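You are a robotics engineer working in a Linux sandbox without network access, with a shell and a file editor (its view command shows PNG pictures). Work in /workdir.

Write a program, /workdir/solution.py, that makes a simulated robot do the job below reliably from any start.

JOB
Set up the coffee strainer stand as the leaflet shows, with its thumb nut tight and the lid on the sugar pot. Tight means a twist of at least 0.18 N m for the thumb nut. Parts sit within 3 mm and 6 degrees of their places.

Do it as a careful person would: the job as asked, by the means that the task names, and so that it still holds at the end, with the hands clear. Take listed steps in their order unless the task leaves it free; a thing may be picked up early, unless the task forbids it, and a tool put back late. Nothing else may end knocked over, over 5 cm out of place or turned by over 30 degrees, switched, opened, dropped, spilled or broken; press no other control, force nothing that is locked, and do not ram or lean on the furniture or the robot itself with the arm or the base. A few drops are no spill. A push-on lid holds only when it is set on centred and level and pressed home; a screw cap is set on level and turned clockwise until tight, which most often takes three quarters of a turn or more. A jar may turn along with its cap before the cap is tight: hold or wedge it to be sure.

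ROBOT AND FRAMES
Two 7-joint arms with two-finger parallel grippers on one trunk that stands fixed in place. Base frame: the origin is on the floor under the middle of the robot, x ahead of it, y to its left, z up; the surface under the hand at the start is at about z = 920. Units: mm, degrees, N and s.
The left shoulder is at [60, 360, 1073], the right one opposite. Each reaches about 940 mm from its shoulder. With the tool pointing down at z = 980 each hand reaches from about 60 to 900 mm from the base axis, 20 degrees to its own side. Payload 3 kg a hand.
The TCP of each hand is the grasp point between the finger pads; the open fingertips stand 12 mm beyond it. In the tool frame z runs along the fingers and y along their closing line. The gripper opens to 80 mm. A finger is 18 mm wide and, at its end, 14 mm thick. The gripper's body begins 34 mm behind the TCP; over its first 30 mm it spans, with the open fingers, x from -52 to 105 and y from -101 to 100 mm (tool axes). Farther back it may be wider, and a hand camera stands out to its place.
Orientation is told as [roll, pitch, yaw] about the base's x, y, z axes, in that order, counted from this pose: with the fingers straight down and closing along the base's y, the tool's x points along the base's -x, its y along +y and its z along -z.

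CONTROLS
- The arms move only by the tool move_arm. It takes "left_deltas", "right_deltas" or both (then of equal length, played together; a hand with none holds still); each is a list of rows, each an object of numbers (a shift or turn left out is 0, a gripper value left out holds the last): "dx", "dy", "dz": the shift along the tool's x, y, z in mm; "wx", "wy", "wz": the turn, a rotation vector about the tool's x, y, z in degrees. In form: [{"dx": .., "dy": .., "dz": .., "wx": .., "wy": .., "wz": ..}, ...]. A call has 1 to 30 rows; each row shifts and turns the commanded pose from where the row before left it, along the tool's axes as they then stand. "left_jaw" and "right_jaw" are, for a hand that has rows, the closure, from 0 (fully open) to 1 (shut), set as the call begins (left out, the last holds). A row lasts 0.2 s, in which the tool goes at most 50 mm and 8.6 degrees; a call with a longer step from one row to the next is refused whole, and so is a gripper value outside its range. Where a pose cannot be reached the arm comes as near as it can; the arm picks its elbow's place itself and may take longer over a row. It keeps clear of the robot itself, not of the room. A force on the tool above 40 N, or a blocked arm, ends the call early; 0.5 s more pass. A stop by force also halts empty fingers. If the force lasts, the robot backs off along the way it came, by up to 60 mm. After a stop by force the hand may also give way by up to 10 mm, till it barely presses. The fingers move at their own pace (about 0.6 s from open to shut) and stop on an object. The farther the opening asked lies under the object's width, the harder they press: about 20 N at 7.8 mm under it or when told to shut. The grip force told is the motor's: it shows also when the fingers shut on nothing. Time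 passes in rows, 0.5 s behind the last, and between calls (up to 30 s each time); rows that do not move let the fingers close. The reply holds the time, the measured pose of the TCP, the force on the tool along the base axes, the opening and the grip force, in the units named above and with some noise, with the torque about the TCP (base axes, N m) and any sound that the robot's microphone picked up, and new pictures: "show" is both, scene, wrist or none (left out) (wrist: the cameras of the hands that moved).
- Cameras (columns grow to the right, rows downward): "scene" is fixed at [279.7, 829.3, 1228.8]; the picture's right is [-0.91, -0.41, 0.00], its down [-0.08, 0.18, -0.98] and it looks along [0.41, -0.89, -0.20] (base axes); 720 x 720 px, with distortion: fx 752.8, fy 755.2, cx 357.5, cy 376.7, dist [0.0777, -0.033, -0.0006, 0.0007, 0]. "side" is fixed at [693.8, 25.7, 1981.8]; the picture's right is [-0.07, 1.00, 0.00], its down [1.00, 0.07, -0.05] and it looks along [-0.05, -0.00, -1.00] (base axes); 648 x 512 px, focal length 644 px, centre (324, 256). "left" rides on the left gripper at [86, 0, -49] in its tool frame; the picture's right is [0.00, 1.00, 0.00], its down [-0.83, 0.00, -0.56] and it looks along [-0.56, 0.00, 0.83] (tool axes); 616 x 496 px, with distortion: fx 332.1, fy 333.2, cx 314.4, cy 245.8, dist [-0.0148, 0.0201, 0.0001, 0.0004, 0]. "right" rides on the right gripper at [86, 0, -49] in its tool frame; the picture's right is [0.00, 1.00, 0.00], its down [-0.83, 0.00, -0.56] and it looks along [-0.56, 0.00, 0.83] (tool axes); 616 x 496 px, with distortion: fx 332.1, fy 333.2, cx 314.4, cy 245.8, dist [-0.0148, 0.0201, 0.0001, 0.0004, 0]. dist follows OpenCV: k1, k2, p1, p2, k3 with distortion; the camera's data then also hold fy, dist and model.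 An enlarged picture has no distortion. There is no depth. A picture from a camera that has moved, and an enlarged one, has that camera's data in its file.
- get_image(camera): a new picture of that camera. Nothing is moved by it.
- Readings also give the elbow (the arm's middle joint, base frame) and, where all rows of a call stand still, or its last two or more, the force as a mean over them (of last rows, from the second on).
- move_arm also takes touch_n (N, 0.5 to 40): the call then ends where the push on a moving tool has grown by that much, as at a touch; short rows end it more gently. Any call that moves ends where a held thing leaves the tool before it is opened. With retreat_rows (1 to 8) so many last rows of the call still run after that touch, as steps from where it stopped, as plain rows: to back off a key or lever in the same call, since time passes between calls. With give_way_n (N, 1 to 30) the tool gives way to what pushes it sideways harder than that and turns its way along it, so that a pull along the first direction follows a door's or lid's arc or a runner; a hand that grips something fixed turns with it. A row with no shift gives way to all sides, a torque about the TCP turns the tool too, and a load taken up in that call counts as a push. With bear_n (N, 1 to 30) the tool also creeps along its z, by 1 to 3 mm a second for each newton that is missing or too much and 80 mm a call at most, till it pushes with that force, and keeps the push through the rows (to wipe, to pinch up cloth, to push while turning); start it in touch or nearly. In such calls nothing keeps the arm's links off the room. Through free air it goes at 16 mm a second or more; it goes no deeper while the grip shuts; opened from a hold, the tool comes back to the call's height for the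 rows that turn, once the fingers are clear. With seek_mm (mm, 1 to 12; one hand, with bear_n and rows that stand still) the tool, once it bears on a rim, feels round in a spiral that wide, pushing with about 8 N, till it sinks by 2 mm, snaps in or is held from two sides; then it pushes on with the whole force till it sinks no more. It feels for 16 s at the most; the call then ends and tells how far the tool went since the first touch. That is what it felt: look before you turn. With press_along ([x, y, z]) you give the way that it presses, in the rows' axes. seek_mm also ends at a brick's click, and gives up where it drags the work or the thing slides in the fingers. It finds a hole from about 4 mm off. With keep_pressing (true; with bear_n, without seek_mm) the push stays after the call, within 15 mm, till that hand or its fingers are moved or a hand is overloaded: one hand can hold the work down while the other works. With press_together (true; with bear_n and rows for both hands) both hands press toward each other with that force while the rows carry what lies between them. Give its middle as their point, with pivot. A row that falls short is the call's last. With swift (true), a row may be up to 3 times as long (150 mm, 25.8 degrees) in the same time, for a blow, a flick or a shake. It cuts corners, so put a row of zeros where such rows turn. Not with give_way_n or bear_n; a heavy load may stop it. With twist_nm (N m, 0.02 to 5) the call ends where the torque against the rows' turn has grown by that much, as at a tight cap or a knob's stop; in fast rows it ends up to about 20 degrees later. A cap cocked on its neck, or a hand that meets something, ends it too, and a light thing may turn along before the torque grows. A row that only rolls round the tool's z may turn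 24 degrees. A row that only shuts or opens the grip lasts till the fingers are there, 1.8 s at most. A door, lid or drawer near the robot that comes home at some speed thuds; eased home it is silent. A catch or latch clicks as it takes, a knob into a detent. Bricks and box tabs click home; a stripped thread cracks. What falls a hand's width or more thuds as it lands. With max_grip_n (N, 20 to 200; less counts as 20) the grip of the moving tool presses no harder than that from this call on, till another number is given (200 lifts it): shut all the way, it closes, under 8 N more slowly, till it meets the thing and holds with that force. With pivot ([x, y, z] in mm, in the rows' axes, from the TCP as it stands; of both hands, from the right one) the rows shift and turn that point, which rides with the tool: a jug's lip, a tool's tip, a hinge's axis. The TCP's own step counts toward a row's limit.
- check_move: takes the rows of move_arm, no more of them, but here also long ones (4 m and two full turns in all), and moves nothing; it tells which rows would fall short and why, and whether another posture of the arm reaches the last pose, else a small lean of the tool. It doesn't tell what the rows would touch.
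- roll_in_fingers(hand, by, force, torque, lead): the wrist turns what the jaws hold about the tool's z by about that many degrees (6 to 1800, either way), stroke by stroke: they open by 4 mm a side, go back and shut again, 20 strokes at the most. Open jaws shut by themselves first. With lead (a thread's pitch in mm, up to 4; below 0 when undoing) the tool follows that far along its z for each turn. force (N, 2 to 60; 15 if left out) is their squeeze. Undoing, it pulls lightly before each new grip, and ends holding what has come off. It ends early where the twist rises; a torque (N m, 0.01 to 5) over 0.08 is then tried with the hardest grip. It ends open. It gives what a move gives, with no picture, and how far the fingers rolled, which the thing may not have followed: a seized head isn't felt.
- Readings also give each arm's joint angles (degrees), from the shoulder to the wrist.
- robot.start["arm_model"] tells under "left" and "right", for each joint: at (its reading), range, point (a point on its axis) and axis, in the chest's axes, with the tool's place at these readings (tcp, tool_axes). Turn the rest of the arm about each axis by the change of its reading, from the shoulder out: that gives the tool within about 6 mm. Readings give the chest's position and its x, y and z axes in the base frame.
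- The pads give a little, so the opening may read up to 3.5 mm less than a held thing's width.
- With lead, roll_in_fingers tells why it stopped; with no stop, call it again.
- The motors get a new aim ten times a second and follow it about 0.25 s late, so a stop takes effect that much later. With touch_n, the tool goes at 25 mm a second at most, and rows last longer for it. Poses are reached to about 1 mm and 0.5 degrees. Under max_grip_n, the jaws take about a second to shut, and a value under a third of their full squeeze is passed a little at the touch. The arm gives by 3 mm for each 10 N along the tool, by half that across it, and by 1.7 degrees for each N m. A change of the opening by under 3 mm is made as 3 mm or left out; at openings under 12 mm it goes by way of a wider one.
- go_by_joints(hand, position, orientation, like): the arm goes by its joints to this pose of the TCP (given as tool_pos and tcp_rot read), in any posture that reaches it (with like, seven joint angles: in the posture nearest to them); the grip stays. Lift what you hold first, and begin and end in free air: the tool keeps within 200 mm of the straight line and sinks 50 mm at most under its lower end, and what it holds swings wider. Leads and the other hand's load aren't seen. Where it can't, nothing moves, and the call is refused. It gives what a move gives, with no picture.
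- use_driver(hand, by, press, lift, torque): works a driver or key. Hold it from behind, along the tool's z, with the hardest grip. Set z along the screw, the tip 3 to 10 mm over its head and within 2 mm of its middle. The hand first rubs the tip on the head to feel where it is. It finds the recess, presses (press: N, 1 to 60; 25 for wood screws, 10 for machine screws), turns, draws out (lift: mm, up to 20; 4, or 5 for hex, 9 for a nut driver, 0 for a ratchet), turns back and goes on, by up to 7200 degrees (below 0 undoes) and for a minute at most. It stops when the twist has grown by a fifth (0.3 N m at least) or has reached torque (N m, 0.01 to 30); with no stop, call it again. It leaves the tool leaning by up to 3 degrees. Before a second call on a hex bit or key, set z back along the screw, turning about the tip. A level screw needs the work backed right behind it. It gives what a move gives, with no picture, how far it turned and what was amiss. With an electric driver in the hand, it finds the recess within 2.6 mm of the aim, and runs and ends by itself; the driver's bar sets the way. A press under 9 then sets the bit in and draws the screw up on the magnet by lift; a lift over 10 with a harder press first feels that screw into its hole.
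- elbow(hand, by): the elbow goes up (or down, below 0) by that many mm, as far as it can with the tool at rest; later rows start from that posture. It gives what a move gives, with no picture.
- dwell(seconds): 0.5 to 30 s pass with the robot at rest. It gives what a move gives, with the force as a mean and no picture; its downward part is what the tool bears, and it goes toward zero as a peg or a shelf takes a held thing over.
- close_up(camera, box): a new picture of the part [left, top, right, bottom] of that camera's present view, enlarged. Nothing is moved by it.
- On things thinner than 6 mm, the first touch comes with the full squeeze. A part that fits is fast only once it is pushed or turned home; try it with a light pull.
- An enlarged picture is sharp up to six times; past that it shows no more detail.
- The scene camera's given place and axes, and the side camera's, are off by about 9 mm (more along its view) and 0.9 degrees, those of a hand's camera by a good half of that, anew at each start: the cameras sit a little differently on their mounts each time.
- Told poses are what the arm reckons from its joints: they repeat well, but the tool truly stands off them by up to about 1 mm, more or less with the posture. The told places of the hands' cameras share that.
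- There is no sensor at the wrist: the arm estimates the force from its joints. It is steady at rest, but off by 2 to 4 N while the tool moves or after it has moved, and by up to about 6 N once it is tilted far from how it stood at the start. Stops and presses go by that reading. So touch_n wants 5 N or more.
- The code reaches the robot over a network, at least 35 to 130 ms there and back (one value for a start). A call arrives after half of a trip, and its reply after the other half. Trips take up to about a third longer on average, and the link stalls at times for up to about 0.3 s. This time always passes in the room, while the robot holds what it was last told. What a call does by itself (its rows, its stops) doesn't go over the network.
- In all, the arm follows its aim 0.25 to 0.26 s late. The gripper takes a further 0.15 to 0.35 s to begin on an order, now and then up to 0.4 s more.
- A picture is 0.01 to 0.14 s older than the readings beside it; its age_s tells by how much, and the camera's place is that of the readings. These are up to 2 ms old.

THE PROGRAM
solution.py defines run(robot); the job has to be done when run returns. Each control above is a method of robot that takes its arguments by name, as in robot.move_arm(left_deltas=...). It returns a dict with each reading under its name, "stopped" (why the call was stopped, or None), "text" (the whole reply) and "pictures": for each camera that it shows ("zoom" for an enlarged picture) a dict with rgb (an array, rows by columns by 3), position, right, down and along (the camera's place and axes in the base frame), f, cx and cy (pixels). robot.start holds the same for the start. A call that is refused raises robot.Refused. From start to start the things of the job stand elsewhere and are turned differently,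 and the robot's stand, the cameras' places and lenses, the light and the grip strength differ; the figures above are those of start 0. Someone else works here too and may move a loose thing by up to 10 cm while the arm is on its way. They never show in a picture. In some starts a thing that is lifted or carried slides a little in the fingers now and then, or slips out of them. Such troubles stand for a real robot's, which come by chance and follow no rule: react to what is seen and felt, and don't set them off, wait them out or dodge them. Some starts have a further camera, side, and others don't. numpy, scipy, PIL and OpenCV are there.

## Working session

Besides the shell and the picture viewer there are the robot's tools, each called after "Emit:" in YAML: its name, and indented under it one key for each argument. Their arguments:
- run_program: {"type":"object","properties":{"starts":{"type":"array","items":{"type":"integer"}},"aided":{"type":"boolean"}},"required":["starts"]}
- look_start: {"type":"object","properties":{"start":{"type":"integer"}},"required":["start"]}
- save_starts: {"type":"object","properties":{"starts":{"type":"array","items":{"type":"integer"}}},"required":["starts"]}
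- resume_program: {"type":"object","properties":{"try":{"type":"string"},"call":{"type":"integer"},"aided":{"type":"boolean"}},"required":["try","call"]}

Start 0 reads:
time_s: 0.0
left_tool_pos: [510.1, 184.1, 1259.4]
left_tcp_rot: [0.0, 0.0, 0.0]
left_wrist_force: [0.0, 0.0, 0.0]
left_wrist_torque: [0.0, 0.0, 0.0]
left_finger_gap: 80.0
left_finger_force: 0.1
left_joint angles: [12.6, -13.4, 7.5, 105.5, 1.7, 87.7, 19.9]
left_elbow: [64.1, 347.9, 1398.9]
right_tool_pos: [501.0, -218.2, 1171.5]
right_tcp_rot: [0.0, 0.0, 0.0]
right_wrist_force: [0.0, 0.0, 0.0]
right_wrist_torque: [0.0, 0.0, 0.0]
right_finger_gap: 80.0
right_finger_force: 0.1
right_joint angles: [7.9, -17.8, 8.7, 122.7, 2.8, 74.9, 15.5]
right_elbow: [38.8, -349.8, 1398.8]
chest position: [-0.0, 0.2, 1072.9]
chest axes: [[1.0, 0.0, 0.0], [0.0, 1.0, 0.0], [0.0, 0.0, 1.0]]
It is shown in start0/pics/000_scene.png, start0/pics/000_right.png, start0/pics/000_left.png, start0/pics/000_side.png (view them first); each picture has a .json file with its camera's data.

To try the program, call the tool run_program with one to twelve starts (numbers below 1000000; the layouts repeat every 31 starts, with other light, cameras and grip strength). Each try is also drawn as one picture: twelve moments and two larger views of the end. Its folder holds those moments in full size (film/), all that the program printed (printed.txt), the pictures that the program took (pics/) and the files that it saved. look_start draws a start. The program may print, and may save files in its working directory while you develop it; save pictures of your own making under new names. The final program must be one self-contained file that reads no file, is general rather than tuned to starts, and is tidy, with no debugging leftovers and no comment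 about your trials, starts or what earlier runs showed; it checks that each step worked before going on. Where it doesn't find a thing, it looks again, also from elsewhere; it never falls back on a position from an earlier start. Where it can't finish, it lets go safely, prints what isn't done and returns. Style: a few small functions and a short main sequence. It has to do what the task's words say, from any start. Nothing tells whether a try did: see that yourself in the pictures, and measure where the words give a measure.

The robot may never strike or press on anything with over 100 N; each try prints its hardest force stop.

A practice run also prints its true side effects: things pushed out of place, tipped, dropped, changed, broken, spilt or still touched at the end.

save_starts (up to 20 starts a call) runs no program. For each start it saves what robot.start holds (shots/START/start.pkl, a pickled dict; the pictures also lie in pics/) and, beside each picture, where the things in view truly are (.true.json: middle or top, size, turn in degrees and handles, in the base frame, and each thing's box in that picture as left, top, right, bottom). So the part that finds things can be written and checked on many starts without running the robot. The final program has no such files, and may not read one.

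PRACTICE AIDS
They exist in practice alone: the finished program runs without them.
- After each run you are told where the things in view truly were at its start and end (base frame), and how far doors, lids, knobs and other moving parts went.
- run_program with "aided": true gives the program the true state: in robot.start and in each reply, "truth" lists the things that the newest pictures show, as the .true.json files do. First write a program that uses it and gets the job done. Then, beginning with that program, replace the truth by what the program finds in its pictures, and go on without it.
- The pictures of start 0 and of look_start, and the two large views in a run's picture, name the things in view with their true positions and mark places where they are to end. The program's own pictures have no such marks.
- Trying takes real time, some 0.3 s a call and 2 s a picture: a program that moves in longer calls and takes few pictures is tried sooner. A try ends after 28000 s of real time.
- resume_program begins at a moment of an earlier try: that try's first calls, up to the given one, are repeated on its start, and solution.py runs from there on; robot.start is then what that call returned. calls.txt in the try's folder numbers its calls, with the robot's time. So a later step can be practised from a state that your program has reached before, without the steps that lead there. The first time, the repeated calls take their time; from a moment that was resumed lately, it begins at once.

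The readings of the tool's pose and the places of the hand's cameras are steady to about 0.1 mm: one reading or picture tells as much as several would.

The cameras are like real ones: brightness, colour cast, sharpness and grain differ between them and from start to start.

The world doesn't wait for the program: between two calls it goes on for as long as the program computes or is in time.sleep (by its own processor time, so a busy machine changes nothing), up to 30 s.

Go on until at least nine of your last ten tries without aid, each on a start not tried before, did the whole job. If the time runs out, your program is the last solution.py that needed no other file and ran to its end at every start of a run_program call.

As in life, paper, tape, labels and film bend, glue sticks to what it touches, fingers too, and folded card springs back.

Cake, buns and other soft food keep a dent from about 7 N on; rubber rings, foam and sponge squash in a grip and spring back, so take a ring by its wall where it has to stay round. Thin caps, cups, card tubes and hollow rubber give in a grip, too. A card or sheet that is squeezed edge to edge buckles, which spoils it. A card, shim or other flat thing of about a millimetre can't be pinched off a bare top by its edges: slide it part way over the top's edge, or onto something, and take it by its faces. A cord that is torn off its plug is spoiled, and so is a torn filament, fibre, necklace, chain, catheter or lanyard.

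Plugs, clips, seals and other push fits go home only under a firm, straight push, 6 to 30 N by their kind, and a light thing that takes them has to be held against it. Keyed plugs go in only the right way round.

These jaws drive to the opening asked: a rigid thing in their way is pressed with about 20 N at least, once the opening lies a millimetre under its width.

```bash
cd /workdir; ls -laR . | head -60; nproc; free -g; python3 -c "import cv2, scipy, numpy; print(cv2.__version__, scipy.__version__, numpy.__version__)"
```

```text
.:
total 16
drwxr-xr-x  4 agent agent 4096 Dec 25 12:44 .
drwxr-xr-x 22 root  root  4096 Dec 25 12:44 ..
drwxr-xr-x  2 agent agent 4096 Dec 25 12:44 pics
drwxr-xr-x  3 agent agent 4096 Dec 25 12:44 start0

./pics:
total 8
drwxr-xr-x 2 agent agent 4096 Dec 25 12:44 .
drwxr-xr-x 4 agent agent 4096 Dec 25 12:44 ..

./start0:
total 12
drwxr-xr-x 3 agent agent 4096 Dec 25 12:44 .
drwxr-xr-x 4 agent agent 4096 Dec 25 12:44 ..
drwxr-xr-x 2 agent agent 4096 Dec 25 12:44 pics

./start0/pics:
total 2040
drwxr-xr-x 2 agent agent   4096 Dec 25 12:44 .
drwxr-xr-x 3 agent agent   4096 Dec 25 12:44 ..
-rw-r--r-- 1 agent agent    273 Jan  1  1970 000_left.json
-rw-r--r-- 1 agent agent 406425 Jan  1  1970 000_left.png
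-rw-r--r-- 1 agent agent    271 Jan  1  1970 000_right.json
-rw-r--r-- 1 agent agent 393656 Jan  1  1970 000_right.png
-rw-r--r-- 1 agent agent    275 Jan  1  1970 000_scene.json
-rw-r--r-- 1 agent agent 756224 Jan  1  1970 000_scene.png
-rw-r--r-- 1 agent agent    193 Jan  1  1970 000_side.json
-rw-r--r-- 1 agent agent 499187 Jan  1  1970 000_side.png
2
               total        used        free      shared  buff/cache   available
Mem:               3           0           3           0           0           3
Swap:              0           0           0
4.12.0 1.16.1 2.3.5
```

View /workdir/start0/pics/000_scene.png

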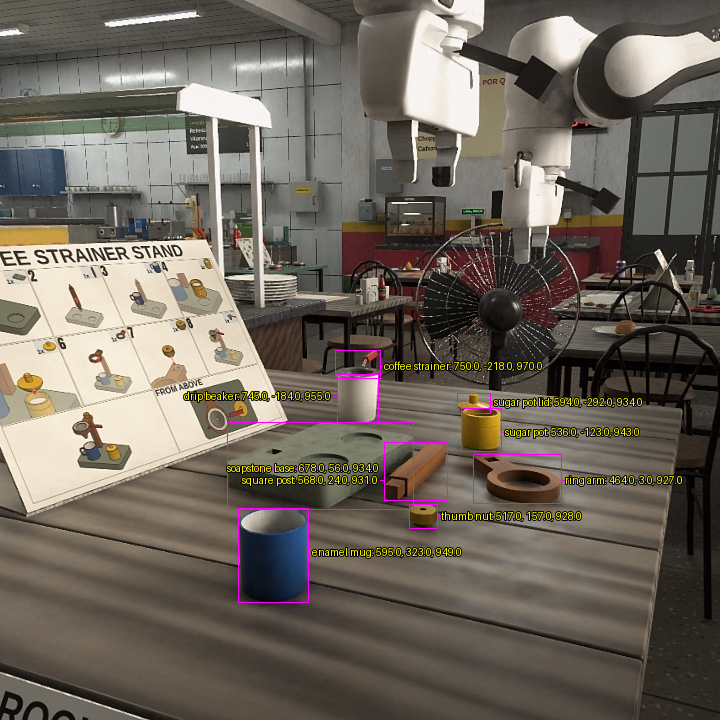

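View /workdir/start0/pics/000_right.png

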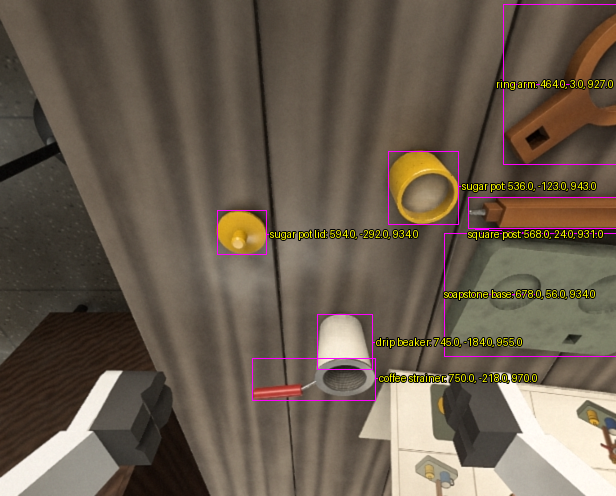

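View /workdir/start0/pics/000_left.png

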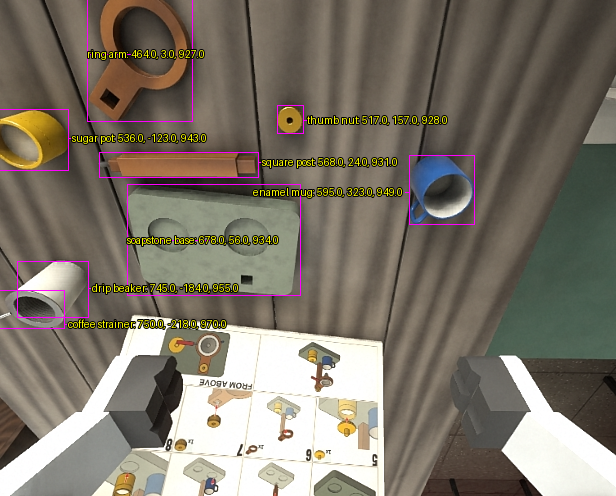

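View /workdir/start0/pics/000_side.png

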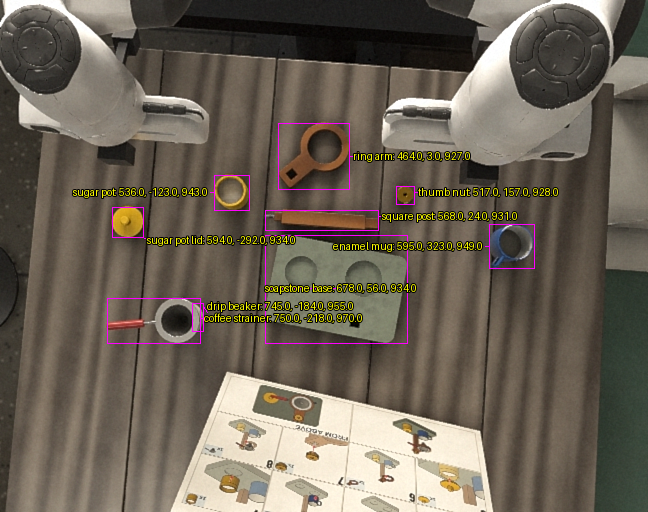

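Emit:
save_starts:
  starts: [0,1,2,3,4,5,6,7,8,9,10,11,12,13,14,15,16,17,18,19]

```text
shots/0: start.pkl, pics/000_scene.true.json, pics/000_right.true.json, pics/000_left.true.json, pics/000_side.true.json
shots/1: start.pkl, pics/000_scene.true.json, pics/000_right.true.json, pics/000_left.true.json, pics/000_side.true.json
shots/2: start.pkl, pics/000_scene.true.json, pics/000_right.true.json, pics/000_left.true.json, pics/000_side.true.json
shots/3: start.pkl, pics/000_scene.true.json, pics/000_right.true.json, pics/000_left.true.json, pics/000_side.true.json
shots/4: start.pkl, pics/000_scene.true.json, pics/000_right.true.json, pics/000_left.true.json, pics/000_side.true.json
shots/5: start.pkl, pics/000_scene.true.json, pics/000_right.true.json, pics/000_left.true.json, pics/000_side.true.json
shots/6: start.pkl, pics/000_scene.true.json, pics/000_right.true.json, pics/000_left.true.json, pics/000_side.true.json
shots/7: start.pkl, pics/000_scene.true.json, pics/000_right.true.json, pics/000_left.true.json, pics/000_side.true.json
shots/8: start.pkl, pics/000_scene.true.json, pics/000_right.true.json, pics/000_left.true.json, pics/000_side.true.json
shots/9: start.pkl, pics/000_scene.true.json, pics/000_right.true.json, pics/000_left.true.json, pics/000_side.true.json
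shots/10: start.pkl, pics/000_scene.true.json, pics/000_right.true.json, pics/000_left.true.json, pics/000_side.true.json
shots/11: start.pkl, pics/000_scene.true.json, pics/000_right.true.json, pics/000_left.true.json, pics/000_side.true.json
shots/12: start.pkl, pics/000_scene.true.json, pics/000_right.true.json, pics/000_left.true.json, pics/000_side.true.json
shots/13: start.pkl, pics/000_scene.true.json, pics/000_right.true.json, pics/000_left.true.json, pics/000_side.true.json
shots/14: start.pkl, pics/000_scene.true.json, pics/000_right.true.json, pics/000_left.true.json, pics/000_side.true.json
shots/15: start.pkl, pics/000_scene.true.json, pics/000_right.true.json, pics/000_left.true.json, pics/000_side.true.json
shots/16: start.pkl, pics/000_scene.true.json, pics/000_right.true.json, pics/000_left.true.json, pics/000_side.true.json
shots/17: start.pkl, pics/000_scene.true.json, pics/000_right.true.json, pics/000_left.true.json, pics/000_side.true.json
shots/18: start.pkl, pics/000_scene.true.json, pics/000_right.true.json, pics/000_left.true.json, pics/000_side.true.json
shots/19: start.pkl, pics/000_scene.true.json, pics/000_right.true.json, pics/000_left.true.json, pics/000_side.true.json
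```

```bash
cd /workdir; cat start0/pics/*.json; ls -R shots | head -40
```

```text
{"position": [424.2, 184.4, 1308.3], "right": [0.0002, 1.0, -0.0001], "down": [0.8273, -0.0001, 0.5619], "along": [0.5619, -0.0001, -0.8273], "f": 332.1, "cx": 314.4, "cy": 245.8, "fy": 333.2, "dist": [-0.0148, 0.0201, 0.0001, 0.0004, 0], "model": "radial", "age_s": 0.033}{"position": [416.3, -218.3, 1220.1], "right": [-0.0003, 1.0, 0.0002], "down": [0.8274, 0.0001, 0.5617], "along": [0.5617, 0.0003, -0.8274], "f": 332.1, "cx": 314.4, "cy": 245.8, "fy": 333.2, "dist": [-0.0148, 0.0201, 0.0001, 0.0004, 0], "model": "radial", "age_s": 0.02}{"position": [279.7, 829.3, 1228.8], "right": [-0.9105, -0.4135, 0.0], "down": [-0.0821, 0.1809, -0.9801], "along": [0.4053, -0.8924, -0.1987], "f": 752.8, "cx": 357.5, "cy": 376.7, "fy": 755.2, "dist": [0.0777, -0.033, -0.0006, 0.0007, 0], "model": "radial", "age_s": 0.039}{"position": [693.8, 25.7, 1981.8], "right": [-0.0721, 0.9974, 0.0], "down": [0.9959, 0.072, -0.0548], "along": [-0.0546, -0.004, -0.9985], "f": 643.7, "cx": 324.0, "cy": 256.0, "age_s": 0.018}shots:
0
1
10
11
12
13
14
15
16
17
18
19
2
3
4
5
6
7
8
9

shots/0:
pics
start.pkl

shots/0/pics:
000_left.json
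000_left.png
000_left.true.json
000_right.json
000_right.png
000_right.true.json
000_scene.json
000_scene.png
000_scene.true.json
000_side.json
000_side.png
000_side.true.json
```

Emit:
save_starts:
  starts: [20,21,22,23,24,25,26,27,28,29,30]

```text
shots/20: start.pkl, pics/000_scene.true.json, pics/000_right.true.json, pics/000_left.true.json, pics/000_side.true.json
shots/21: start.pkl, pics/000_scene.true.json, pics/000_right.true.json, pics/000_left.true.json, pics/000_side.true.json
shots/22: start.pkl, pics/000_scene.true.json, pics/000_right.true.json, pics/000_left.true.json, pics/000_side.true.json
shots/23: start.pkl, pics/000_scene.true.json, pics/000_right.true.json, pics/000_left.true.json, pics/000_side.true.json
shots/24: start.pkl, pics/000_scene.true.json, pics/000_right.true.json, pics/000_left.true.json, pics/000_side.true.json
shots/25: start.pkl, pics/000_scene.true.json, pics/000_right.true.json, pics/000_left.true.json, pics/000_side.true.json
shots/26: start.pkl, pics/000_scene.true.json, pics/000_right.true.json, pics/000_left.true.json, pics/000_side.true.json
shots/27: start.pkl, pics/000_scene.true.json, pics/000_right.true.json, pics/000_left.true.json, pics/000_side.true.json
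shots/28: start.pkl, pics/000_scene.true.json, pics/000_right.true.json, pics/000_left.true.json, pics/000_side.true.json
shots/29: start.pkl, pics/000_scene.true.json, pics/000_right.true.json, pics/000_left.true.json, pics/000_side.true.json
shots/30: start.pkl, pics/000_scene.true.json, pics/000_right.true.json, pics/000_left.true.json, pics/000_side.true.json
```

```bash
cd /workdir; cat shots/0/pics/000_side.true.json; python3 -c "
import pickle
s=pickle.load(open('shots/0/start.pkl','rb'))
for k,v in s.items():
    if k!='pictures': print(k,':',v)
for k,v in s['pictures'].items(): print(k,{a:(b if a!='rgb' else b.shape) for a,b in v.items()})
"
```

```text
{"time_s": 0.0, "things": [{"name": "soapstone base", "centre": [678.0, 56.0, 934.0], "size": [210.0, 140.0, 28.0], "yaw": -97.0, "tilt": 0, "foot_top_z": [920.0, 948.0], "box": [265, 235, 407, 343]}, {"name": "square post", "centre": [568.0, 24.0, 931.0], "size": [22.0, 22.0, 184.0], "yaw": 90.0, "tilt": 90, "foot_top_z": [920.0, 942.0], "box": [265, 210, 378, 230]}, {"name": "enamel mug", "centre": [595.0, 323.0, 949.0], "size": [79.0, 56.0, 58.0], "yaw": -33.0, "tilt": 0, "foot_top_z": [920.0, 978.0], "box": [489, 224, 534, 268]}, {"name": "sugar pot", "centre": [536.0, -123.0, 943.0], "size": [50.0, 50.0, 46.0], "yaw": -123.0, "tilt": 0, "foot_top_z": [920.0, 966.0], "box": [214, 175, 249, 210]}, {"name": "sugar pot lid", "centre": [594.0, -292.0, 934.0], "size": [50.0, 50.0, 29.0], "yaw": -23.0, "tilt": 0, "foot_top_z": [920.0, 949.0], "box": [112, 207, 143, 237]}, {"name": "ring arm", "centre": [464.0, 3.0, 927.0], "size": [80.0, 128.0, 14.0], "yaw": -136.0, "tilt": 0, "foot_top_z": [920.0, 934.0], "box": [278, 123, 349, 189]}, {"name": "coffee strainer", "centre": [750.0, -218.0, 970.0], "size": [137.0,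 68.0, 75.0], "yaw": -81.0, "tilt": 0, "foot_top_z": [932.0, 1007.0], "box": [107, 298, 200, 343]}, {"name": "thumb nut", "centre": [517.0, 157.0, 928.0], "size": [27.0, 27.0, 16.0], "yaw": -8.0, "tilt": 0, "foot_top_z": [920.0, 936.0], "box": [396, 186, 414, 204]}, {"name": "drip beaker", "centre": [745.0, -184.0, 955.0], "size": [64.0, 64.0, 70.0], "yaw": -121.0, "tilt": 0, "foot_top_z": [920.0, 990.0], "box": [192, 303, 203, 331]}]}stopped : None
text : time_s: 0.0
left_tool_pos: [510.1, 184.1, 1259.4]
left_tcp_rot: [0.0, 0.0, 0.0]
left_wrist_force: [0.0, 0.0, 0.0]
left_wrist_torque: [0.0, 0.0, 0.0]
left_finger_gap: 80.0
left_finger_force: 0.1
left_joint angles: [12.6, -13.4, 7.5, 105.5, 1.7, 87.7, 19.9]
left_elbow: [64.1, 347.9, 1398.9]
right_tool_pos: [501.0, -218.2, 1171.5]
right_tcp_rot: [0.0, 0.0, 0.0]
right_wrist_force: [0.0, 0.0, 0.0]
right_wrist_torque: [0.0, 0.0, 0.0]
right_finger_gap: 80.0
right_finger_force: 0.1
right_joint angles: [7.9, -17.8, 8.7, 122.7, 2.8, 74.9, 15.5]
right_elbow: [38.8, -349.8, 1398.8]
chest position: [-0.0, 0.2, 1072.9]
chest axes: [[1.0, 0.0, 0.0], [0.0, 1.0, 0.0], [0.0, 0.0, 1.0]]
time_s : 0.0
left_tool_pos : [510.1, 184.1, 1259.4]
left_tcp_rot : [0.0, 0.0, 0.0]
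left_wrist_force : [0.0, 0.0, 0.0]
left_wrist_torque : [0.0, 0.0, 0.0]
left_finger_gap : 80.0
left_finger_force : 0.1
left_joint angles : [12.6, -13.4, 7.5, 105.5, 1.7, 87.7, 19.9]
left_elbow : [64.1, 347.9, 1398.9]
right_tool_pos : [501.0, -218.2, 1171.5]
right_tcp_rot : [0.0, 0.0, 0.0]
right_wrist_force : [0.0, 0.0, 0.0]
right_wrist_torque : [0.0, 0.0, 0.0]
right_finger_gap : 80.0
right_finger_force : 0.1
right_joint angles : [7.9, -17.8, 8.7, 122.7, 2.8, 74.9, 15.5]
right_elbow : [38.8, -349.8, 1398.8]
chest position : [-0.0, 0.2, 1072.9]
chest axes : [[1.0, 0.0, 0.0], [0.0, 1.0, 0.0], [0.0, 0.0, 1.0]]
arm_model : {'left': {'at': [12.62, -13.35, 7.54, 105.5, 1.74, 87.71, 19.88], 'range': [[-164.0, 164.0], [-99.0, 99.0], [-164.0, 164.0], [6.0, 174.0], [-164.0, 164.0], [-33.0, 179.0], [-209.0, 119.0]], 'point': [[60.0, 360.0, 0.0], [60.0, 360.0, 0.0], [-11.2, 375.9, 307.5], [64.1, 348.0, 326.3], [427.1, 214.0, 393.6], [427.1, 214.0, 393.6], [509.9, 184.0, 286.6]], 'axis': [[0.0, 0.0, -1.0], [0.2186, 0.9758, 0.0], [0.2253, -0.0505, -0.973], [0.3412, 0.9395, 0.0303], [-0.9396, 0.34, 0.0395], [0.3402, 0.9403, -0.0001], [-0.0005, 0.0003, 1.0]], 'slides': [False, False, False, False, False, False, False], 'tcp': [509.9, 184.0, 186.6], 'tool_axes': [[-1.0, 0.0002, -0.0005], [0.0002, 1.0, -0.0003], [0.0005, -0.0003, -1.0]]}, 'right': {'at': [7.9, -17.83, 8.73, 122.74, 2.76, 74.89, 15.49], 'range': [[-164.0, 164.0], [-99.0, 99.0], [-164.0, 164.0], [6.0, 174.0], [-164.0, 164.0], [-33.0, 179.0], [-209.0, 119.0]], 'point': [[60.0, -360.0, 0.0], [60.0, -360.0, 0.0], [-35.8, -373.3, 300.8], [39.3, -350.2, 325.8], [416.2, -241.6, 305.4], [416.2, -241.6, 305.4], [501.1, -218.1, 198.4]], 'axis': [[0.0, 0.0, 1.0], [-0.1375, 0.9905, 0.0], [-0.3033, -0.0421, 0.952], [-0.2789, 0.9592, -0.0464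], [0.9304, 0.258, -0.2604], [-0.2671, 0.9637, 0.0001], [0.0003, 0.0002, -1.0]], 'slides': [False, False, False, False, False, False, False], 'tcp': [501.1, -218.1, 98.4], 'tool_axes': [[-1.0, -0.0001, -0.0003], [-0.0001, 1.0, 0.0002], [0.0003, 0.0002, -1.0]]}}
scene {'position': array([ 279.7,  829.3, 1228.8]), 'right': array([-0.9105, -0.4135,  0.    ]), 'down': array([-0.0821,  0.1809, -0.9801]), 'along': array([ 0.4053, -0.8924, -0.1987]), 'f': 752.8, 'cx': 357.5, 'cy': 376.7, 'fy': 755.2, 'dist': array([ 0.0777, -0.033 , -0.0006,  0.0007,  0.    ]), 'model': 'radial', 'age_s': 0.039, 'rgb': (720, 720, 3)}
right {'position': array([ 416.3, -218.3, 1220.1]), 'right': array([-3.e-04,  1.e+00,  2.e-04]), 'down': array([8.274e-01, 1.000e-04, 5.617e-01]), 'along': array([ 5.617e-01,  3.000e-04, -8.274e-01]), 'f': 332.1, 'cx': 314.4, 'cy': 245.8, 'fy': 333.2, 'dist': array([-0.0148,  0.0201,  0.0001,  0.0004,  0.    ]), 'model': 'radial', 'age_s': 0.02, 'rgb': (496, 616, 3)}
left {'position': array([ 424.2,  184.4, 1308.3]), 'right': array([ 2.e-04,  1.e+00, -1.e-04]), 'down': array([ 8.273e-01, -1.000e-04,  5.619e-01]), 'along': array([ 5.619e-01, -1.000e-04, -8.273e-01]), 'f': 332.1, 'cx': 314.4, 'cy': 245.8, 'fy': 333.2, 'dist': array([-0.0148,  0.0201,  0.0001,  0.0004,  0.    ]), 'model': 'radial', 'age_s': 0.033, 'rgb': (496, 616, 3)}
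side {'position': array([ 693.8,   25.7, 1981.8]), 'right': array([-0.0721,  0.9974,  0.    ]), 'down': array([ 0.9959,  0.072 , -0.0548]), 'along': array([-0.0546, -0.004 , -0.9985]), 'f': 643.7, 'cx': 324.0, 'cy': 256.0, 'age_s': 0.018, 'rgb': (512, 648, 3)}
```

```bash
cd /workdir; mkdir -p dev; cat > dev/summ.py <<'E'
import pickle, json, glob
for i in range(31):
    s=pickle.load(open(f'shots/{i}/start.pkl','rb'))
    T={}
    for f in glob.glob(f'shots/{i}/pics/*.true.json'):
        for t in json.load(open(f))['things']: T[t['name']]=t
    print(i, list(s['pictures']), s['left_tool_pos'], s['right_tool_pos'], s['left_tcp_rot'], s['chest position'], s['pictures']['scene']['position'])
    print('   ', '; '.join(f"{n.split()[-1][:5]} {t['centre'][0]:.0f},{t['centre'][1]:.0f},{t['foot_top_z'][0]:.0f} y{t['yaw']:.0f}" for n,t in sorted(T.items())))
E
python3 dev/summ.py
python3 - <<'E'
import pickle, json, glob,collections
S=collections.defaultdict(set)
for i in range(31):
    for f in glob.glob(f'/workdir/shots/{i}/pics/*.true.json'):
        for t in json.load(open(f))['things']: S[t['name']].add((tuple(t['size']),t['tilt']))
for k,v in S.items(): print(k,v)
E
```

```text
0 ['scene', 'right', 'left', 'side'] [510.1, 184.1, 1259.4] [501.0, -218.2, 1171.5] [0.0, 0.0, 0.0] [-0.0, 0.2, 1072.9] [ 279.7  829.3 1228.8]
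    strai 750,-218,932 y-81; beake 745,-184,920 y-121; mug 595,323,920 y-33; arm 464,3,920 y-136; base 678,56,920 y-97; post 568,24,920 y90; pot 536,-123,920 y-123; lid 594,-292,920 y-23; nut 517,157,920 y-8
1 ['scene', 'right', 'left', 'side'] [504.3, 183.5, 1268.2] [555.0, -233.5, 1192.1] [0.0, 0.0, 0.0] [-0.1, -0.1, 1073.0] [ 178.9  850.9 1237.9]
    strai 687,-208,932 y-35; beake 659,-188,920 y-75; mug 501,375,920 y102; arm 752,260,920 y174; base 724,19,920 y-90; post 544,-2,920 y74; pot 592,178,920 y160; lid 424,-119,920 y123; nut 403,206,920 y-97
2 ['scene', 'right', 'left', 'side'] [559.6, 217.6, 1198.9] [617.3, -219.5, 1202.5] [0.0, 0.0, 0.0] [-0.2, 0.0, 1072.9] [  31.3 1053.  1535.7]
    strai 678,-220,932 y-61; beake 661,-189,920 y-101; mug 519,322,920 y-152; arm 684,249,920 y170; base 720,8,920 y-92; post 564,52,920 y93; pot 501,144,920 y-111; lid 441,-76,920 y130; nut 498,35,920 y153
3 ['scene', 'right', 'left', 'side'] [570.7, 250.8, 1242.5] [570.3, -186.7, 1246.4] [0.0, 0.0, -0.1] [0.0, 0.0, 1073.1] [ 303.  -923.8 1745.4]
    strai 729,-175,932 y-28; beake 698,-159,920 y-68; mug 578,265,920 y9; arm 718,272,920 y52; base 689,74,920 y-93; post 565,2,920 y84; pot 492,65,920 y120; lid 564,-235,920 y5; nut 572,135,920 y51
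4 ['scene', 'right', 'left', 'side'] [567.9, 279.0, 1197.6] [502.2, -272.3, 1220.3] [0.0, 0.1, -0.1] [-0.0, -0.2, 1072.8] [1389.   645.2 1740. ]
    strai 747,-200,932 y-73; beake 737,-167,920 y-113; mug 633,201,920 y-135; arm 762,220,920 y-180; base 741,28,920 y-89; post 623,-48,920 y79; pot 543,0,920 y27; lid 479,-75,920 y-85; nut 515,244,920 y-57
5 ['scene', 'right', 'left', 'side'] [635.0, 257.0, 1209.8] [597.8, -168.6, 1204.9] [0.0, 0.0, 0.0] [0.0, -0.0, 1073.0] [1363.6  257.4 2112.2]
    strai 730,-200,932 y-17; beake 697,-190,920 y-57; mug 562,241,920 y-179; arm 790,278,920 y171; base 744,80,920 y-92; post 628,64,920 y80; pot 547,-211,920 y91; lid 538,-51,920 y-43; nut 911,374,920 y-58
6 ['scene', 'right', 'left', 'side'] [533.0, 142.2, 1173.7] [556.4, -226.1, 1263.8] [0.0, 0.0, 0.0] [-0.1, -0.1, 1072.9] [ 162.4  629.2 1428.3]
    strai 783,-162,932 y-59; beake 765,-132,920 y-99; mug 496,84,920 y106; arm 515,239,920 y103; base 738,57,920 y-101; post 614,35,920 y89; pot 636,-157,920 y-80; lid 583,-287,920 y-94; nut 725,211,920 y97
7 ['scene', 'right', 'left', 'side'] [640.6, 278.3, 1259.4] [634.2, -239.6, 1262.5] [0.0, 0.0, 0.0] [-0.0, -0.1, 1073.0] [1028.3  129.6 1756.1]
    leafl 944,60,920 y-84; strai 694,-217,932 y-54; beake 673,-189,920 y-94; mug 526,346,920 y-113; arm 641,244,920 y-165; base 722,11,920 y-83; post 564,23,920 y75; pot 557,-295,920 y144; lid 438,-101,920 y-65; nut 461,37,920 y-118
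8 ['scene', 'right', 'left', 'side'] [554.3, 283.4, 1224.3] [617.4, -200.8, 1195.3] [0.0, 0.0, 0.0] [0.0, -0.2, 1072.9] [ 292.4 1205.3 1548.3]
    strai 776,-89,932 y-77; beake 769,-55,920 y-117; mug 628,285,920 y-36; arm 851,377,920 y-163; base 817,119,920 y-91; post 694,100,920 y79; pot 574,174,920 y-152; lid 758,-227,920 y-136; nut 623,50,920 y122
9 ['scene', 'right', 'left', 'side'] [618.1, 231.5, 1235.1] [494.8, -150.5, 1171.5] [0.0, 0.0, 0.0] [-0.1, -0.2, 1073.0] [  13.5  685.4 1274.5]
    strai 696,-200,932 y-77; beake 689,-166,920 y-117; mug 465,296,920 y105; arm 613,267,920 y-145; base 704,33,920 y-92; post 598,54,920 y87; pot 552,-187,920 y166; lid 486,-17,920 y-75; nut 457,118,920 y22
10 ['scene', 'right', 'left', 'side'] [559.3, 218.8, 1270.5] [531.8, -156.1, 1196.8] [0.0, 0.0, 0.0] [0.0, -0.0, 1072.8] [ 333.4  875.9 1262.7]
    strai 797,-154,932 y-72; beake 787,-121,920 y-112; mug 653,351,920 y127; arm 776,316,920 y180; base 762,73,920 y-93; post 649,124,920 y89; pot 509,12,920 y1; lid 526,-116,920 y93; nut 552,118,920 y16
11 ['scene', 'right', 'left', 'side'] [501.3, 207.3, 1257.3] [608.2, -327.0, 1179.3] [0.0, 0.0, 0.0] [-0.2, -0.1, 1073.0] [1326.5 -452.9 1935. ]
    strai 758,-207,932 y-80; beake 752,-173,920 y-120; mug 560,208,920 y10; arm 456,38,920 y-106; base 708,14,920 y-85; post 575,59,920 y95; pot 471,-161,920 y-156; lid 620,-196,920 y35; nut 733,180,920 y-66
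12 ['scene', 'right', 'left', 'side'] [537.3, 275.5, 1259.5] [476.4, -267.0, 1202.3] [-0.1, 0.0, -0.1] [0.1, 0.0, 1073.1] [ 140.7  728.1 1230. ]
    strai 733,-200,932 y-77; beake 725,-166,920 y-117; mug 706,338,920 y64; arm 814,281,920 y173; base 780,25,920 y-84; post 656,34,920 y94; pot 568,-77,920 y-118; lid 617,-249,920 y-121; nut 677,218,920 y12
13 ['scene', 'right', 'left', 'side'] [594.6, 217.5, 1190.7] [627.1, -219.9, 1239.8] [0.0, 0.0, 0.0] [0.1, 0.0, 1072.8] [  -5.8  627.5 1295.2]
    leafl 939,25,920 y-89; strai 745,-214,932 y-37; beake 718,-193,920 y-77; mug 625,316,920 y-71; arm 770,318,920 y-90; base 696,12,920 y-97; post 523,-9,920 y69; pot 423,-3,920 y155; lid 614,-230,920 y163; nut 543,250,920 y-73
14 ['scene', 'right', 'left', 'side'] [621.4, 286.0, 1256.9] [622.4, -228.8, 1230.6] [0.0, 0.0, 0.1] [0.0, 0.1, 1073.0] [ 110.7 1098.9 1548.7]
    strai 768,-142,932 y-38; beake 741,-120,920 y-78; mug 546,19,920 y-116; arm 762,325,920 y-107; base 729,96,920 y-99; post 618,74,920 y90; pot 594,-208,920 y-154; lid 647,-70,920 y177; nut 620,314,920 y57
15 ['scene', 'right', 'left', 'side'] [597.9, 242.4, 1234.2] [578.2, -196.4, 1193.8] [0.0, 0.0, 0.0] [-0.1, 0.2, 1073.1] [ 195.1  777.7 1575.2]
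    strai 698,-136,932 y-60; beake 680,-106,920 y-100; mug 517,6,920 y-80; arm 698,426,920 y-9; base 754,87,920 y-93; post 592,46,920 y98; pot 704,-291,920 y116; lid 493,-91,920 y-89; nut 583,372,920 y130
16 ['scene', 'right', 'left', 'side'] [533.1, 222.5, 1171.3] [554.7, -267.4, 1216.3] [0.0, 0.0, 0.0] [0.1, 0.1, 1072.9] [1061.1  497.5 1607.9]
    leafl 945,124,920 y-93; strai 679,-237,932 y-83; beake 675,-203,920 y-123; mug 495,233,920 y64; arm 659,265,920 y164; base 684,32,920 y-90; post 563,-48,920 y100; pot 411,-47,920 y137; lid 491,-75,920 y-176; nut 793,105,920 y75
17 ['scene', 'right', 'left', 'side'] [569.7, 238.9, 1230.6] [545.7, -177.8, 1173.3] [0.0, 0.1, 0.0] [0.1, -0.1, 1073.2] [  24.4  995.8 1516.1]
    strai 684,-125,932 y-40; beake 657,-103,920 y-80; mug 644,284,920 y-27; arm 799,299,920 y161; base 749,86,920 y-85; post 599,112,920 y91; pot 508,-90,920 y86; lid 782,-290,920 y41; nut 551,-4,920 y71
18 ['scene', 'right', 'left', 'side'] [622.9, 179.7, 1171.0] [602.1, -215.6, 1200.0] [0.0, 0.0, -0.1] [-0.0, -0.1, 1073.1] [ 189.7  796.6 1234.6]
    leafl 929,-18,920 y-93; strai 727,-207,932 y-52; beake 706,-180,920 y-92; mug 552,188,920 y-134; arm 685,256,920 y173; base 726,10,920 y-88; post 586,-10,920 y110; pot 441,22,920 y10; lid 438,-158,920 y34; nut 457,111,920 y-54
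19 ['scene', 'right', 'left', 'side'] [613.6, 331.5, 1265.3] [521.7, -172.5, 1254.4] [0.0, 0.1, 0.0] [-0.1, -0.1, 1073.2] [  -6.6  669.2 1294.1]
    strai 775,-138,932 y-30; beake 745,-121,920 y-70; mug 489,152,920 y-141; arm 699,311,920 y68; base 748,89,920 y-106; post 618,74,920 y90; pot 473,-107,920 y92; lid 646,-165,920 y-76; nut 529,52,920 y144
20 ['scene', 'right', 'left', 'side'] [468.3, 255.2, 1199.8] [557.2, -143.7, 1259.5] [0.0, 0.0, 0.0] [-0.1, -0.2, 1073.0] [-404.6 1246.6 1621.3]
    strai 763,-92,932 y-15; beake 730,-83,920 y-55; mug 515,205,920 y-174; arm 757,322,920 y-5; base 724,113,920 y-95; post 605,56,920 y85; pot 721,-225,920 y-27; lid 574,-146,920 y87; nut 660,282,920 y161
21 ['scene', 'right', 'left', 'side'] [481.9, 252.7, 1264.4] [646.2, -263.3, 1221.3] [0.0, 0.0, 0.0] [0.0, 0.1, 1073.1] [  88.1  790.7 1311.7]
    strai 723,-192,932 y-22; beake 691,-179,920 y-62; mug 524,264,920 y71; arm 663,243,920 y148; base 670,18,920 y-94; post 529,-21,920 y94; pot 598,-234,920 y170; lid 405,-85,920 y109; nut 639,406,920 y33
22 ['scene', 'right', 'left', 'side'] [562.1, 166.4, 1262.2] [507.3, -218.5, 1207.4] [0.0, 0.0, 0.0] [0.0, 0.0, 1073.0] [ 313.6  885.9 1257.1]
    strai 724,-243,932 y-26; beake 693,-227,920 y-66; mug 501,277,920 y-133; arm 746,300,920 y-152; base 713,52,920 y-91; post 591,37,920 y76; pot 545,-118,920 y124; lid 553,-243,920 y-56; nut 517,-6,920 y152
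23 ['scene', 'right', 'left', 'side'] [605.1, 253.3, 1272.3] [574.1, -262.9, 1220.5] [0.0, 0.0, 0.0] [-0.0, -0.0, 1073.0] [ 300.2  823.2 1245.4]
    strai 722,-216,932 y-54; beake 702,-188,920 y-94; mug 618,262,920 y-66; arm 741,249,920 y-8; base 720,17,920 y-83; post 587,-23,920 y89; pot 588,-322,920 y-97; lid 451,-139,920 y-142; nut 506,-72,920 y-176
24 ['scene', 'right', 'left', 'side'] [597.8, 225.2, 1262.2] [597.4, -256.3, 1178.9] [0.0, 0.0, 0.0] [-0.1, -0.0, 1073.0] [ 286.8  803.  1278.6]
    strai 698,-218,932 y-73; beake 688,-185,920 y-113; mug 610,183,920 y-167; arm 739,254,920 y164; base 691,5,920 y-91; post 538,-26,920 y85; pot 460,-8,920 y-124; lid 544,-190,920 y-85; nut 525,160,920 y40
25 ['scene', 'right', 'left', 'side'] [627.0, 302.6, 1197.6] [556.4, -213.5, 1179.0] [0.0, 0.0, 0.0] [-0.1, 0.1, 1073.1] [  243.5 -1312.   1886.3]
    strai 781,-197,932 y-28; beake 750,-181,920 y-68; mug 658,293,920 y11; arm 773,242,920 y-179; base 747,16,920 y-77; post 611,20,920 y94; pot 535,-96,920 y65; lid 503,-186,920 y-155; nut 630,180,920 y-70
26 ['scene', 'right', 'left', 'side'] [621.1, 236.2, 1266.6] [457.0, -163.0, 1266.9] [0.0, 0.0, 0.0] [0.1, 0.0, 1072.9] [1025.5  -89.3 1807.9]
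    strai 717,-224,932 y-63; beake 702,-194,920 y-103; mug 673,376,920 y-51; arm 751,238,920 y-163; base 718,13,920 y-89; post 582,31,920 y88; pot 558,-279,920 y41; lid 441,-65,920 y64; nut 438,27,920 y-116
27 ['scene', 'right', 'left', 'side'] [482.4, 213.1, 1242.6] [609.2, -254.6, 1222.9] [0.0, 0.0, 0.0] [-0.0, 0.0, 1073.1] [ 223.8  825.1 1228.7]
    strai 718,-228,932 y-81; beake 713,-194,920 y-121; mug 526,341,920 y170; arm 727,233,920 y162; base 700,21,920 y-87; post 554,70,920 y88; pot 573,-293,920 y71; lid 492,-78,920 y-108; nut 721,355,920 y61
28 ['scene', 'right', 'left', 'side'] [580.3, 375.7, 1242.3] [472.9, -106.8, 1233.8] [0.0, 0.0, 0.0] [0.0, -0.0, 1073.1] [  29.7 1494.7 1637.4]
    strai 859,-120,932 y-68; mug 693,330,920 y70; arm 856,353,920 y-171; base 808,131,920 y-97; post 689,89,920 y91; pot 711,-188,920 y144; lid 608,-129,920 y-98; nut 557,284,920 y164
29 ['scene', 'right', 'left', 'side'] [531.5, 210.2, 1228.9] [609.2, -286.8, 1256.5] [0.0, 0.0, 0.0] [-0.0, -0.1, 1073.0] [ 249.6  716.5 1583.3]
    strai 720,-181,932 y-48; beake 697,-155,920 y-88; mug 500,259,920 y173; arm 713,314,920 y-66; base 687,19,920 y-89; post 570,-34,920 y80; pot 562,-186,920 y64; lid 704,-298,920 y0; nut 427,14,920 y144
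30 ['scene', 'right', 'left', 'side'] [530.6, 253.3, 1174.8] [473.7, -228.7, 1254.4] [0.0, 0.0, 0.0] [0.0, -0.0, 1073.0] [1062.2 -233.2 1764.3]
    strai 757,-210,932 y-50; beake 735,-183,920 y-90; mug 626,262,920 y-88; arm 738,262,920 y-150; base 771,28,920 y-84; post 636,50,920 y78; pot 562,-126,920 y-87; lid 459,-133,920 y154; nut 530,136,920 y-71
soapstone base {((210.0, 140.0, 28.0), 0)}
square post {((22.0, 22.0, 184.0), 90)}
enamel mug {((79.0, 56.0, 58.0), 0)}
sugar pot {((50.0, 50.0, 46.0), 0)}
sugar pot lid {((50.0, 50.0, 29.0), 0)}
ring arm {((80.0, 128.0, 14.0), 0)}
coffee strainer {((137.0, 68.0, 75.0), 0)}
thumb nut {((27.0, 27.0, 16.0), 0)}
drip beaker {((64.0, 64.0, 70.0), 0)}
coffee stand leaflet {((420.0, 193.0, 265.0), 0)}
```

```bash
cd /workdir; cat > dev/mont.py <<'E'
import sys, cv2, numpy as np
def mont(files, out, cols=3, w=None):
    ims=[cv2.imread(f) if isinstance(f,str) else f for f in files]
    if w: ims=[cv2.resize(i,(w,int(i.shape[0]*w/i.shape[1])),interpolation=cv2.INTER_AREA) for i in ims]
    H=max(i.shape[0] for i in ims); W=max(i.shape[1] for i in ims)
    rows=(len(ims)+cols-1)//cols
    M=np.zeros((rows*H,cols*W,3),np.uint8)
    for k,i in enumerate(ims):
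        M[(k//cols)*H:(k//cols)*H+i.shape[0],(k%cols)*W:(k%cols)*W+i.shape[1]]=i
    cv2.imwrite(out,M)
if __name__=='__main__':
    mont(sys.argv[4:],sys.argv[1],int(sys.argv[2]),int(sys.argv[3]) or None)
E
python3 dev/mont.py dev/m.png 4 480 $(for i in 1 2 3 4 5 6 7 8 9 10 11 12; do echo shots/$i/pics/000_side.png; done)
cat > solution.py <<'E'
import numpy as np, cv2
from scipy.spatial.transform import Rotation as Rot
R0=np.diag([-1.,1,-1])
def rot(rpy): return Rot.from_euler('xyz',rpy,degrees=True).as_matrix()@R0
def goto(robot,st,hand,p,R,**kw):
    p0=np.array(st[hand+'_tool_pos']);Ra=rot(st[hand+'_tcp_rot'])
    rv=Rot.from_matrix(Ra.T@R).as_rotvec()
    n=int(max(np.linalg.norm(p-p0)/45,np.degrees(np.linalg.norm(rv))/8,0))+1
    rows=[]
    for i in range(n):
        Ri=Ra@Rot.from_rotvec(rv*i/n).as_matrix()
        d=Ri.T@(p-p0)/n; w=np.degrees(rv)/n
        rows.append(dict(dx=d[0],dy=d[1],dz=d[2],wx=w[0],wy=w[1],wz=w[2]))
    return robot.move_arm(**{hand+'_deltas':rows},**kw)
def run(robot):
    st=robot.start
    st=goto(robot,st,'left',np.array([700,80,1280.]),rot([0,-20,0]),show='wrist')
    print(st['text'])
    for box in ([60,40,340,260],[300,40,580,260],[60,200,340,420],[300,200,580,420]):
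        r=robot.close_up(camera='left',box=box)
        print(r['text'], r['pictures']['zoom']['rgb'].shape)
    r=robot.close_up(camera='scene',box=[0,230,300,530])
    print(r['text'])
E
```

```text
(no output)
```

Emit:
run_program:
  starts: [0]

```text
start 0: the program ran to its end; ended at 3 s after 6 calls; force stops 0; side effects: none; picture: runs/003_start0/film.png
truly, at the start (base frame, mm): soapstone base middle [678.0, 56.0, 934.0], turned -97.0 degrees; square post middle [568.0, 24.0, 931.0], turned 90.0 degrees; enamel mug middle [595.0, 323.0, 949.0], turned -33.0 degrees; sugar pot middle [536.0, -123.0, 943.0], turned -123.0 degrees; sugar pot lid middle [594.0, -292.0, 934.0], turned -23.0 degrees; ring arm middle [464.0, 3.0, 927.0], turned -136.0 degrees; coffee strainer middle [750.0, -218.0, 970.0], turned -81.0 degrees; thumb nut middle [517.0, 157.0, 928.0], turned -8.0 degrees; drip beaker middle [745.0, -184.0, 955.0], turned -121.0 degrees
truly, at the end (base frame, mm): soapstone base middle [678.0, 56.0, 934.0], turned -97.0 degrees; square post middle [568.0, 24.0, 931.0], turned 90.0 degrees; enamel mug middle [595.0, 323.0, 949.0], turned -33.0 degrees; sugar pot middle [536.0, -123.0, 943.0], turned -123.0 degrees; sugar pot lid middle [594.0, -292.0, 934.0], turned -23.0 degrees; ring arm middle [464.0, 3.0, 927.0], turned -136.0 degrees; coffee strainer middle [750.0, -218.0, 970.0], turned -81.0 degrees; thumb nut middle [517.0, 157.0, 928.0], turned -8.0 degrees; drip beaker middle [745.0, -184.0, 955.0], turned -121.0 degrees; coffee stand leaflet middle [953.0, 82.0, 1053.0], turned -99.0 degrees
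time_s: 2.4
left_tool_pos: [699.5, 80.2, 1280.3]
left_tcp_rot: [0.3, -19.9, -0.1]
left_wrist_force: [1.9, 0.8, 0.7]
left_wrist_torque: [-0.08, 0.21, -0.27]
left_finger_gap: 80.0
left_finger_force: 0.0
left_joint angles: [17.0, 17.0, 11.4, 71.1, -13.0, 74.8, 28.8]
left_elbow: [216.8, 295.0, 1352.0]
right_tool_pos: [501.0, -218.1, 1171.5]
right_tcp_rot: [0.0, 0.0, 0.0]
right_wrist_force: [0.2, 0.3, 0.1]
right_wrist_torque: [0.1, -0.05, -0.07]
right_finger_gap: 80.0
right_finger_force: 0.1
right_joint angles: [7.9, -17.8, 8.7, 122.7, 2.8, 74.9, 15.5]
right_elbow: [38.8, -349.8, 1398.8]
left joints allow a turn about the tool's z of: [240.0, -90.0]
chest position: [-0.0, 0.2, 1072.9]
chest axes: [[1.0, 0.0, 0.0], [0.0, 1.0, 0.0], [0.0, 0.0, 1.0]]
2.19 times; it has an f, cx and cy of its own (500, 616, 3)
2.20 times; it has an f, cx and cy of its own (500, 616, 3)
2.19 times; it has an f, cx and cy of its own (500, 616, 3)
2.20 times; it has an f, cx and cy of its own (500, 616, 3)
2.42 times; it has an f, cx and cy of its own
```

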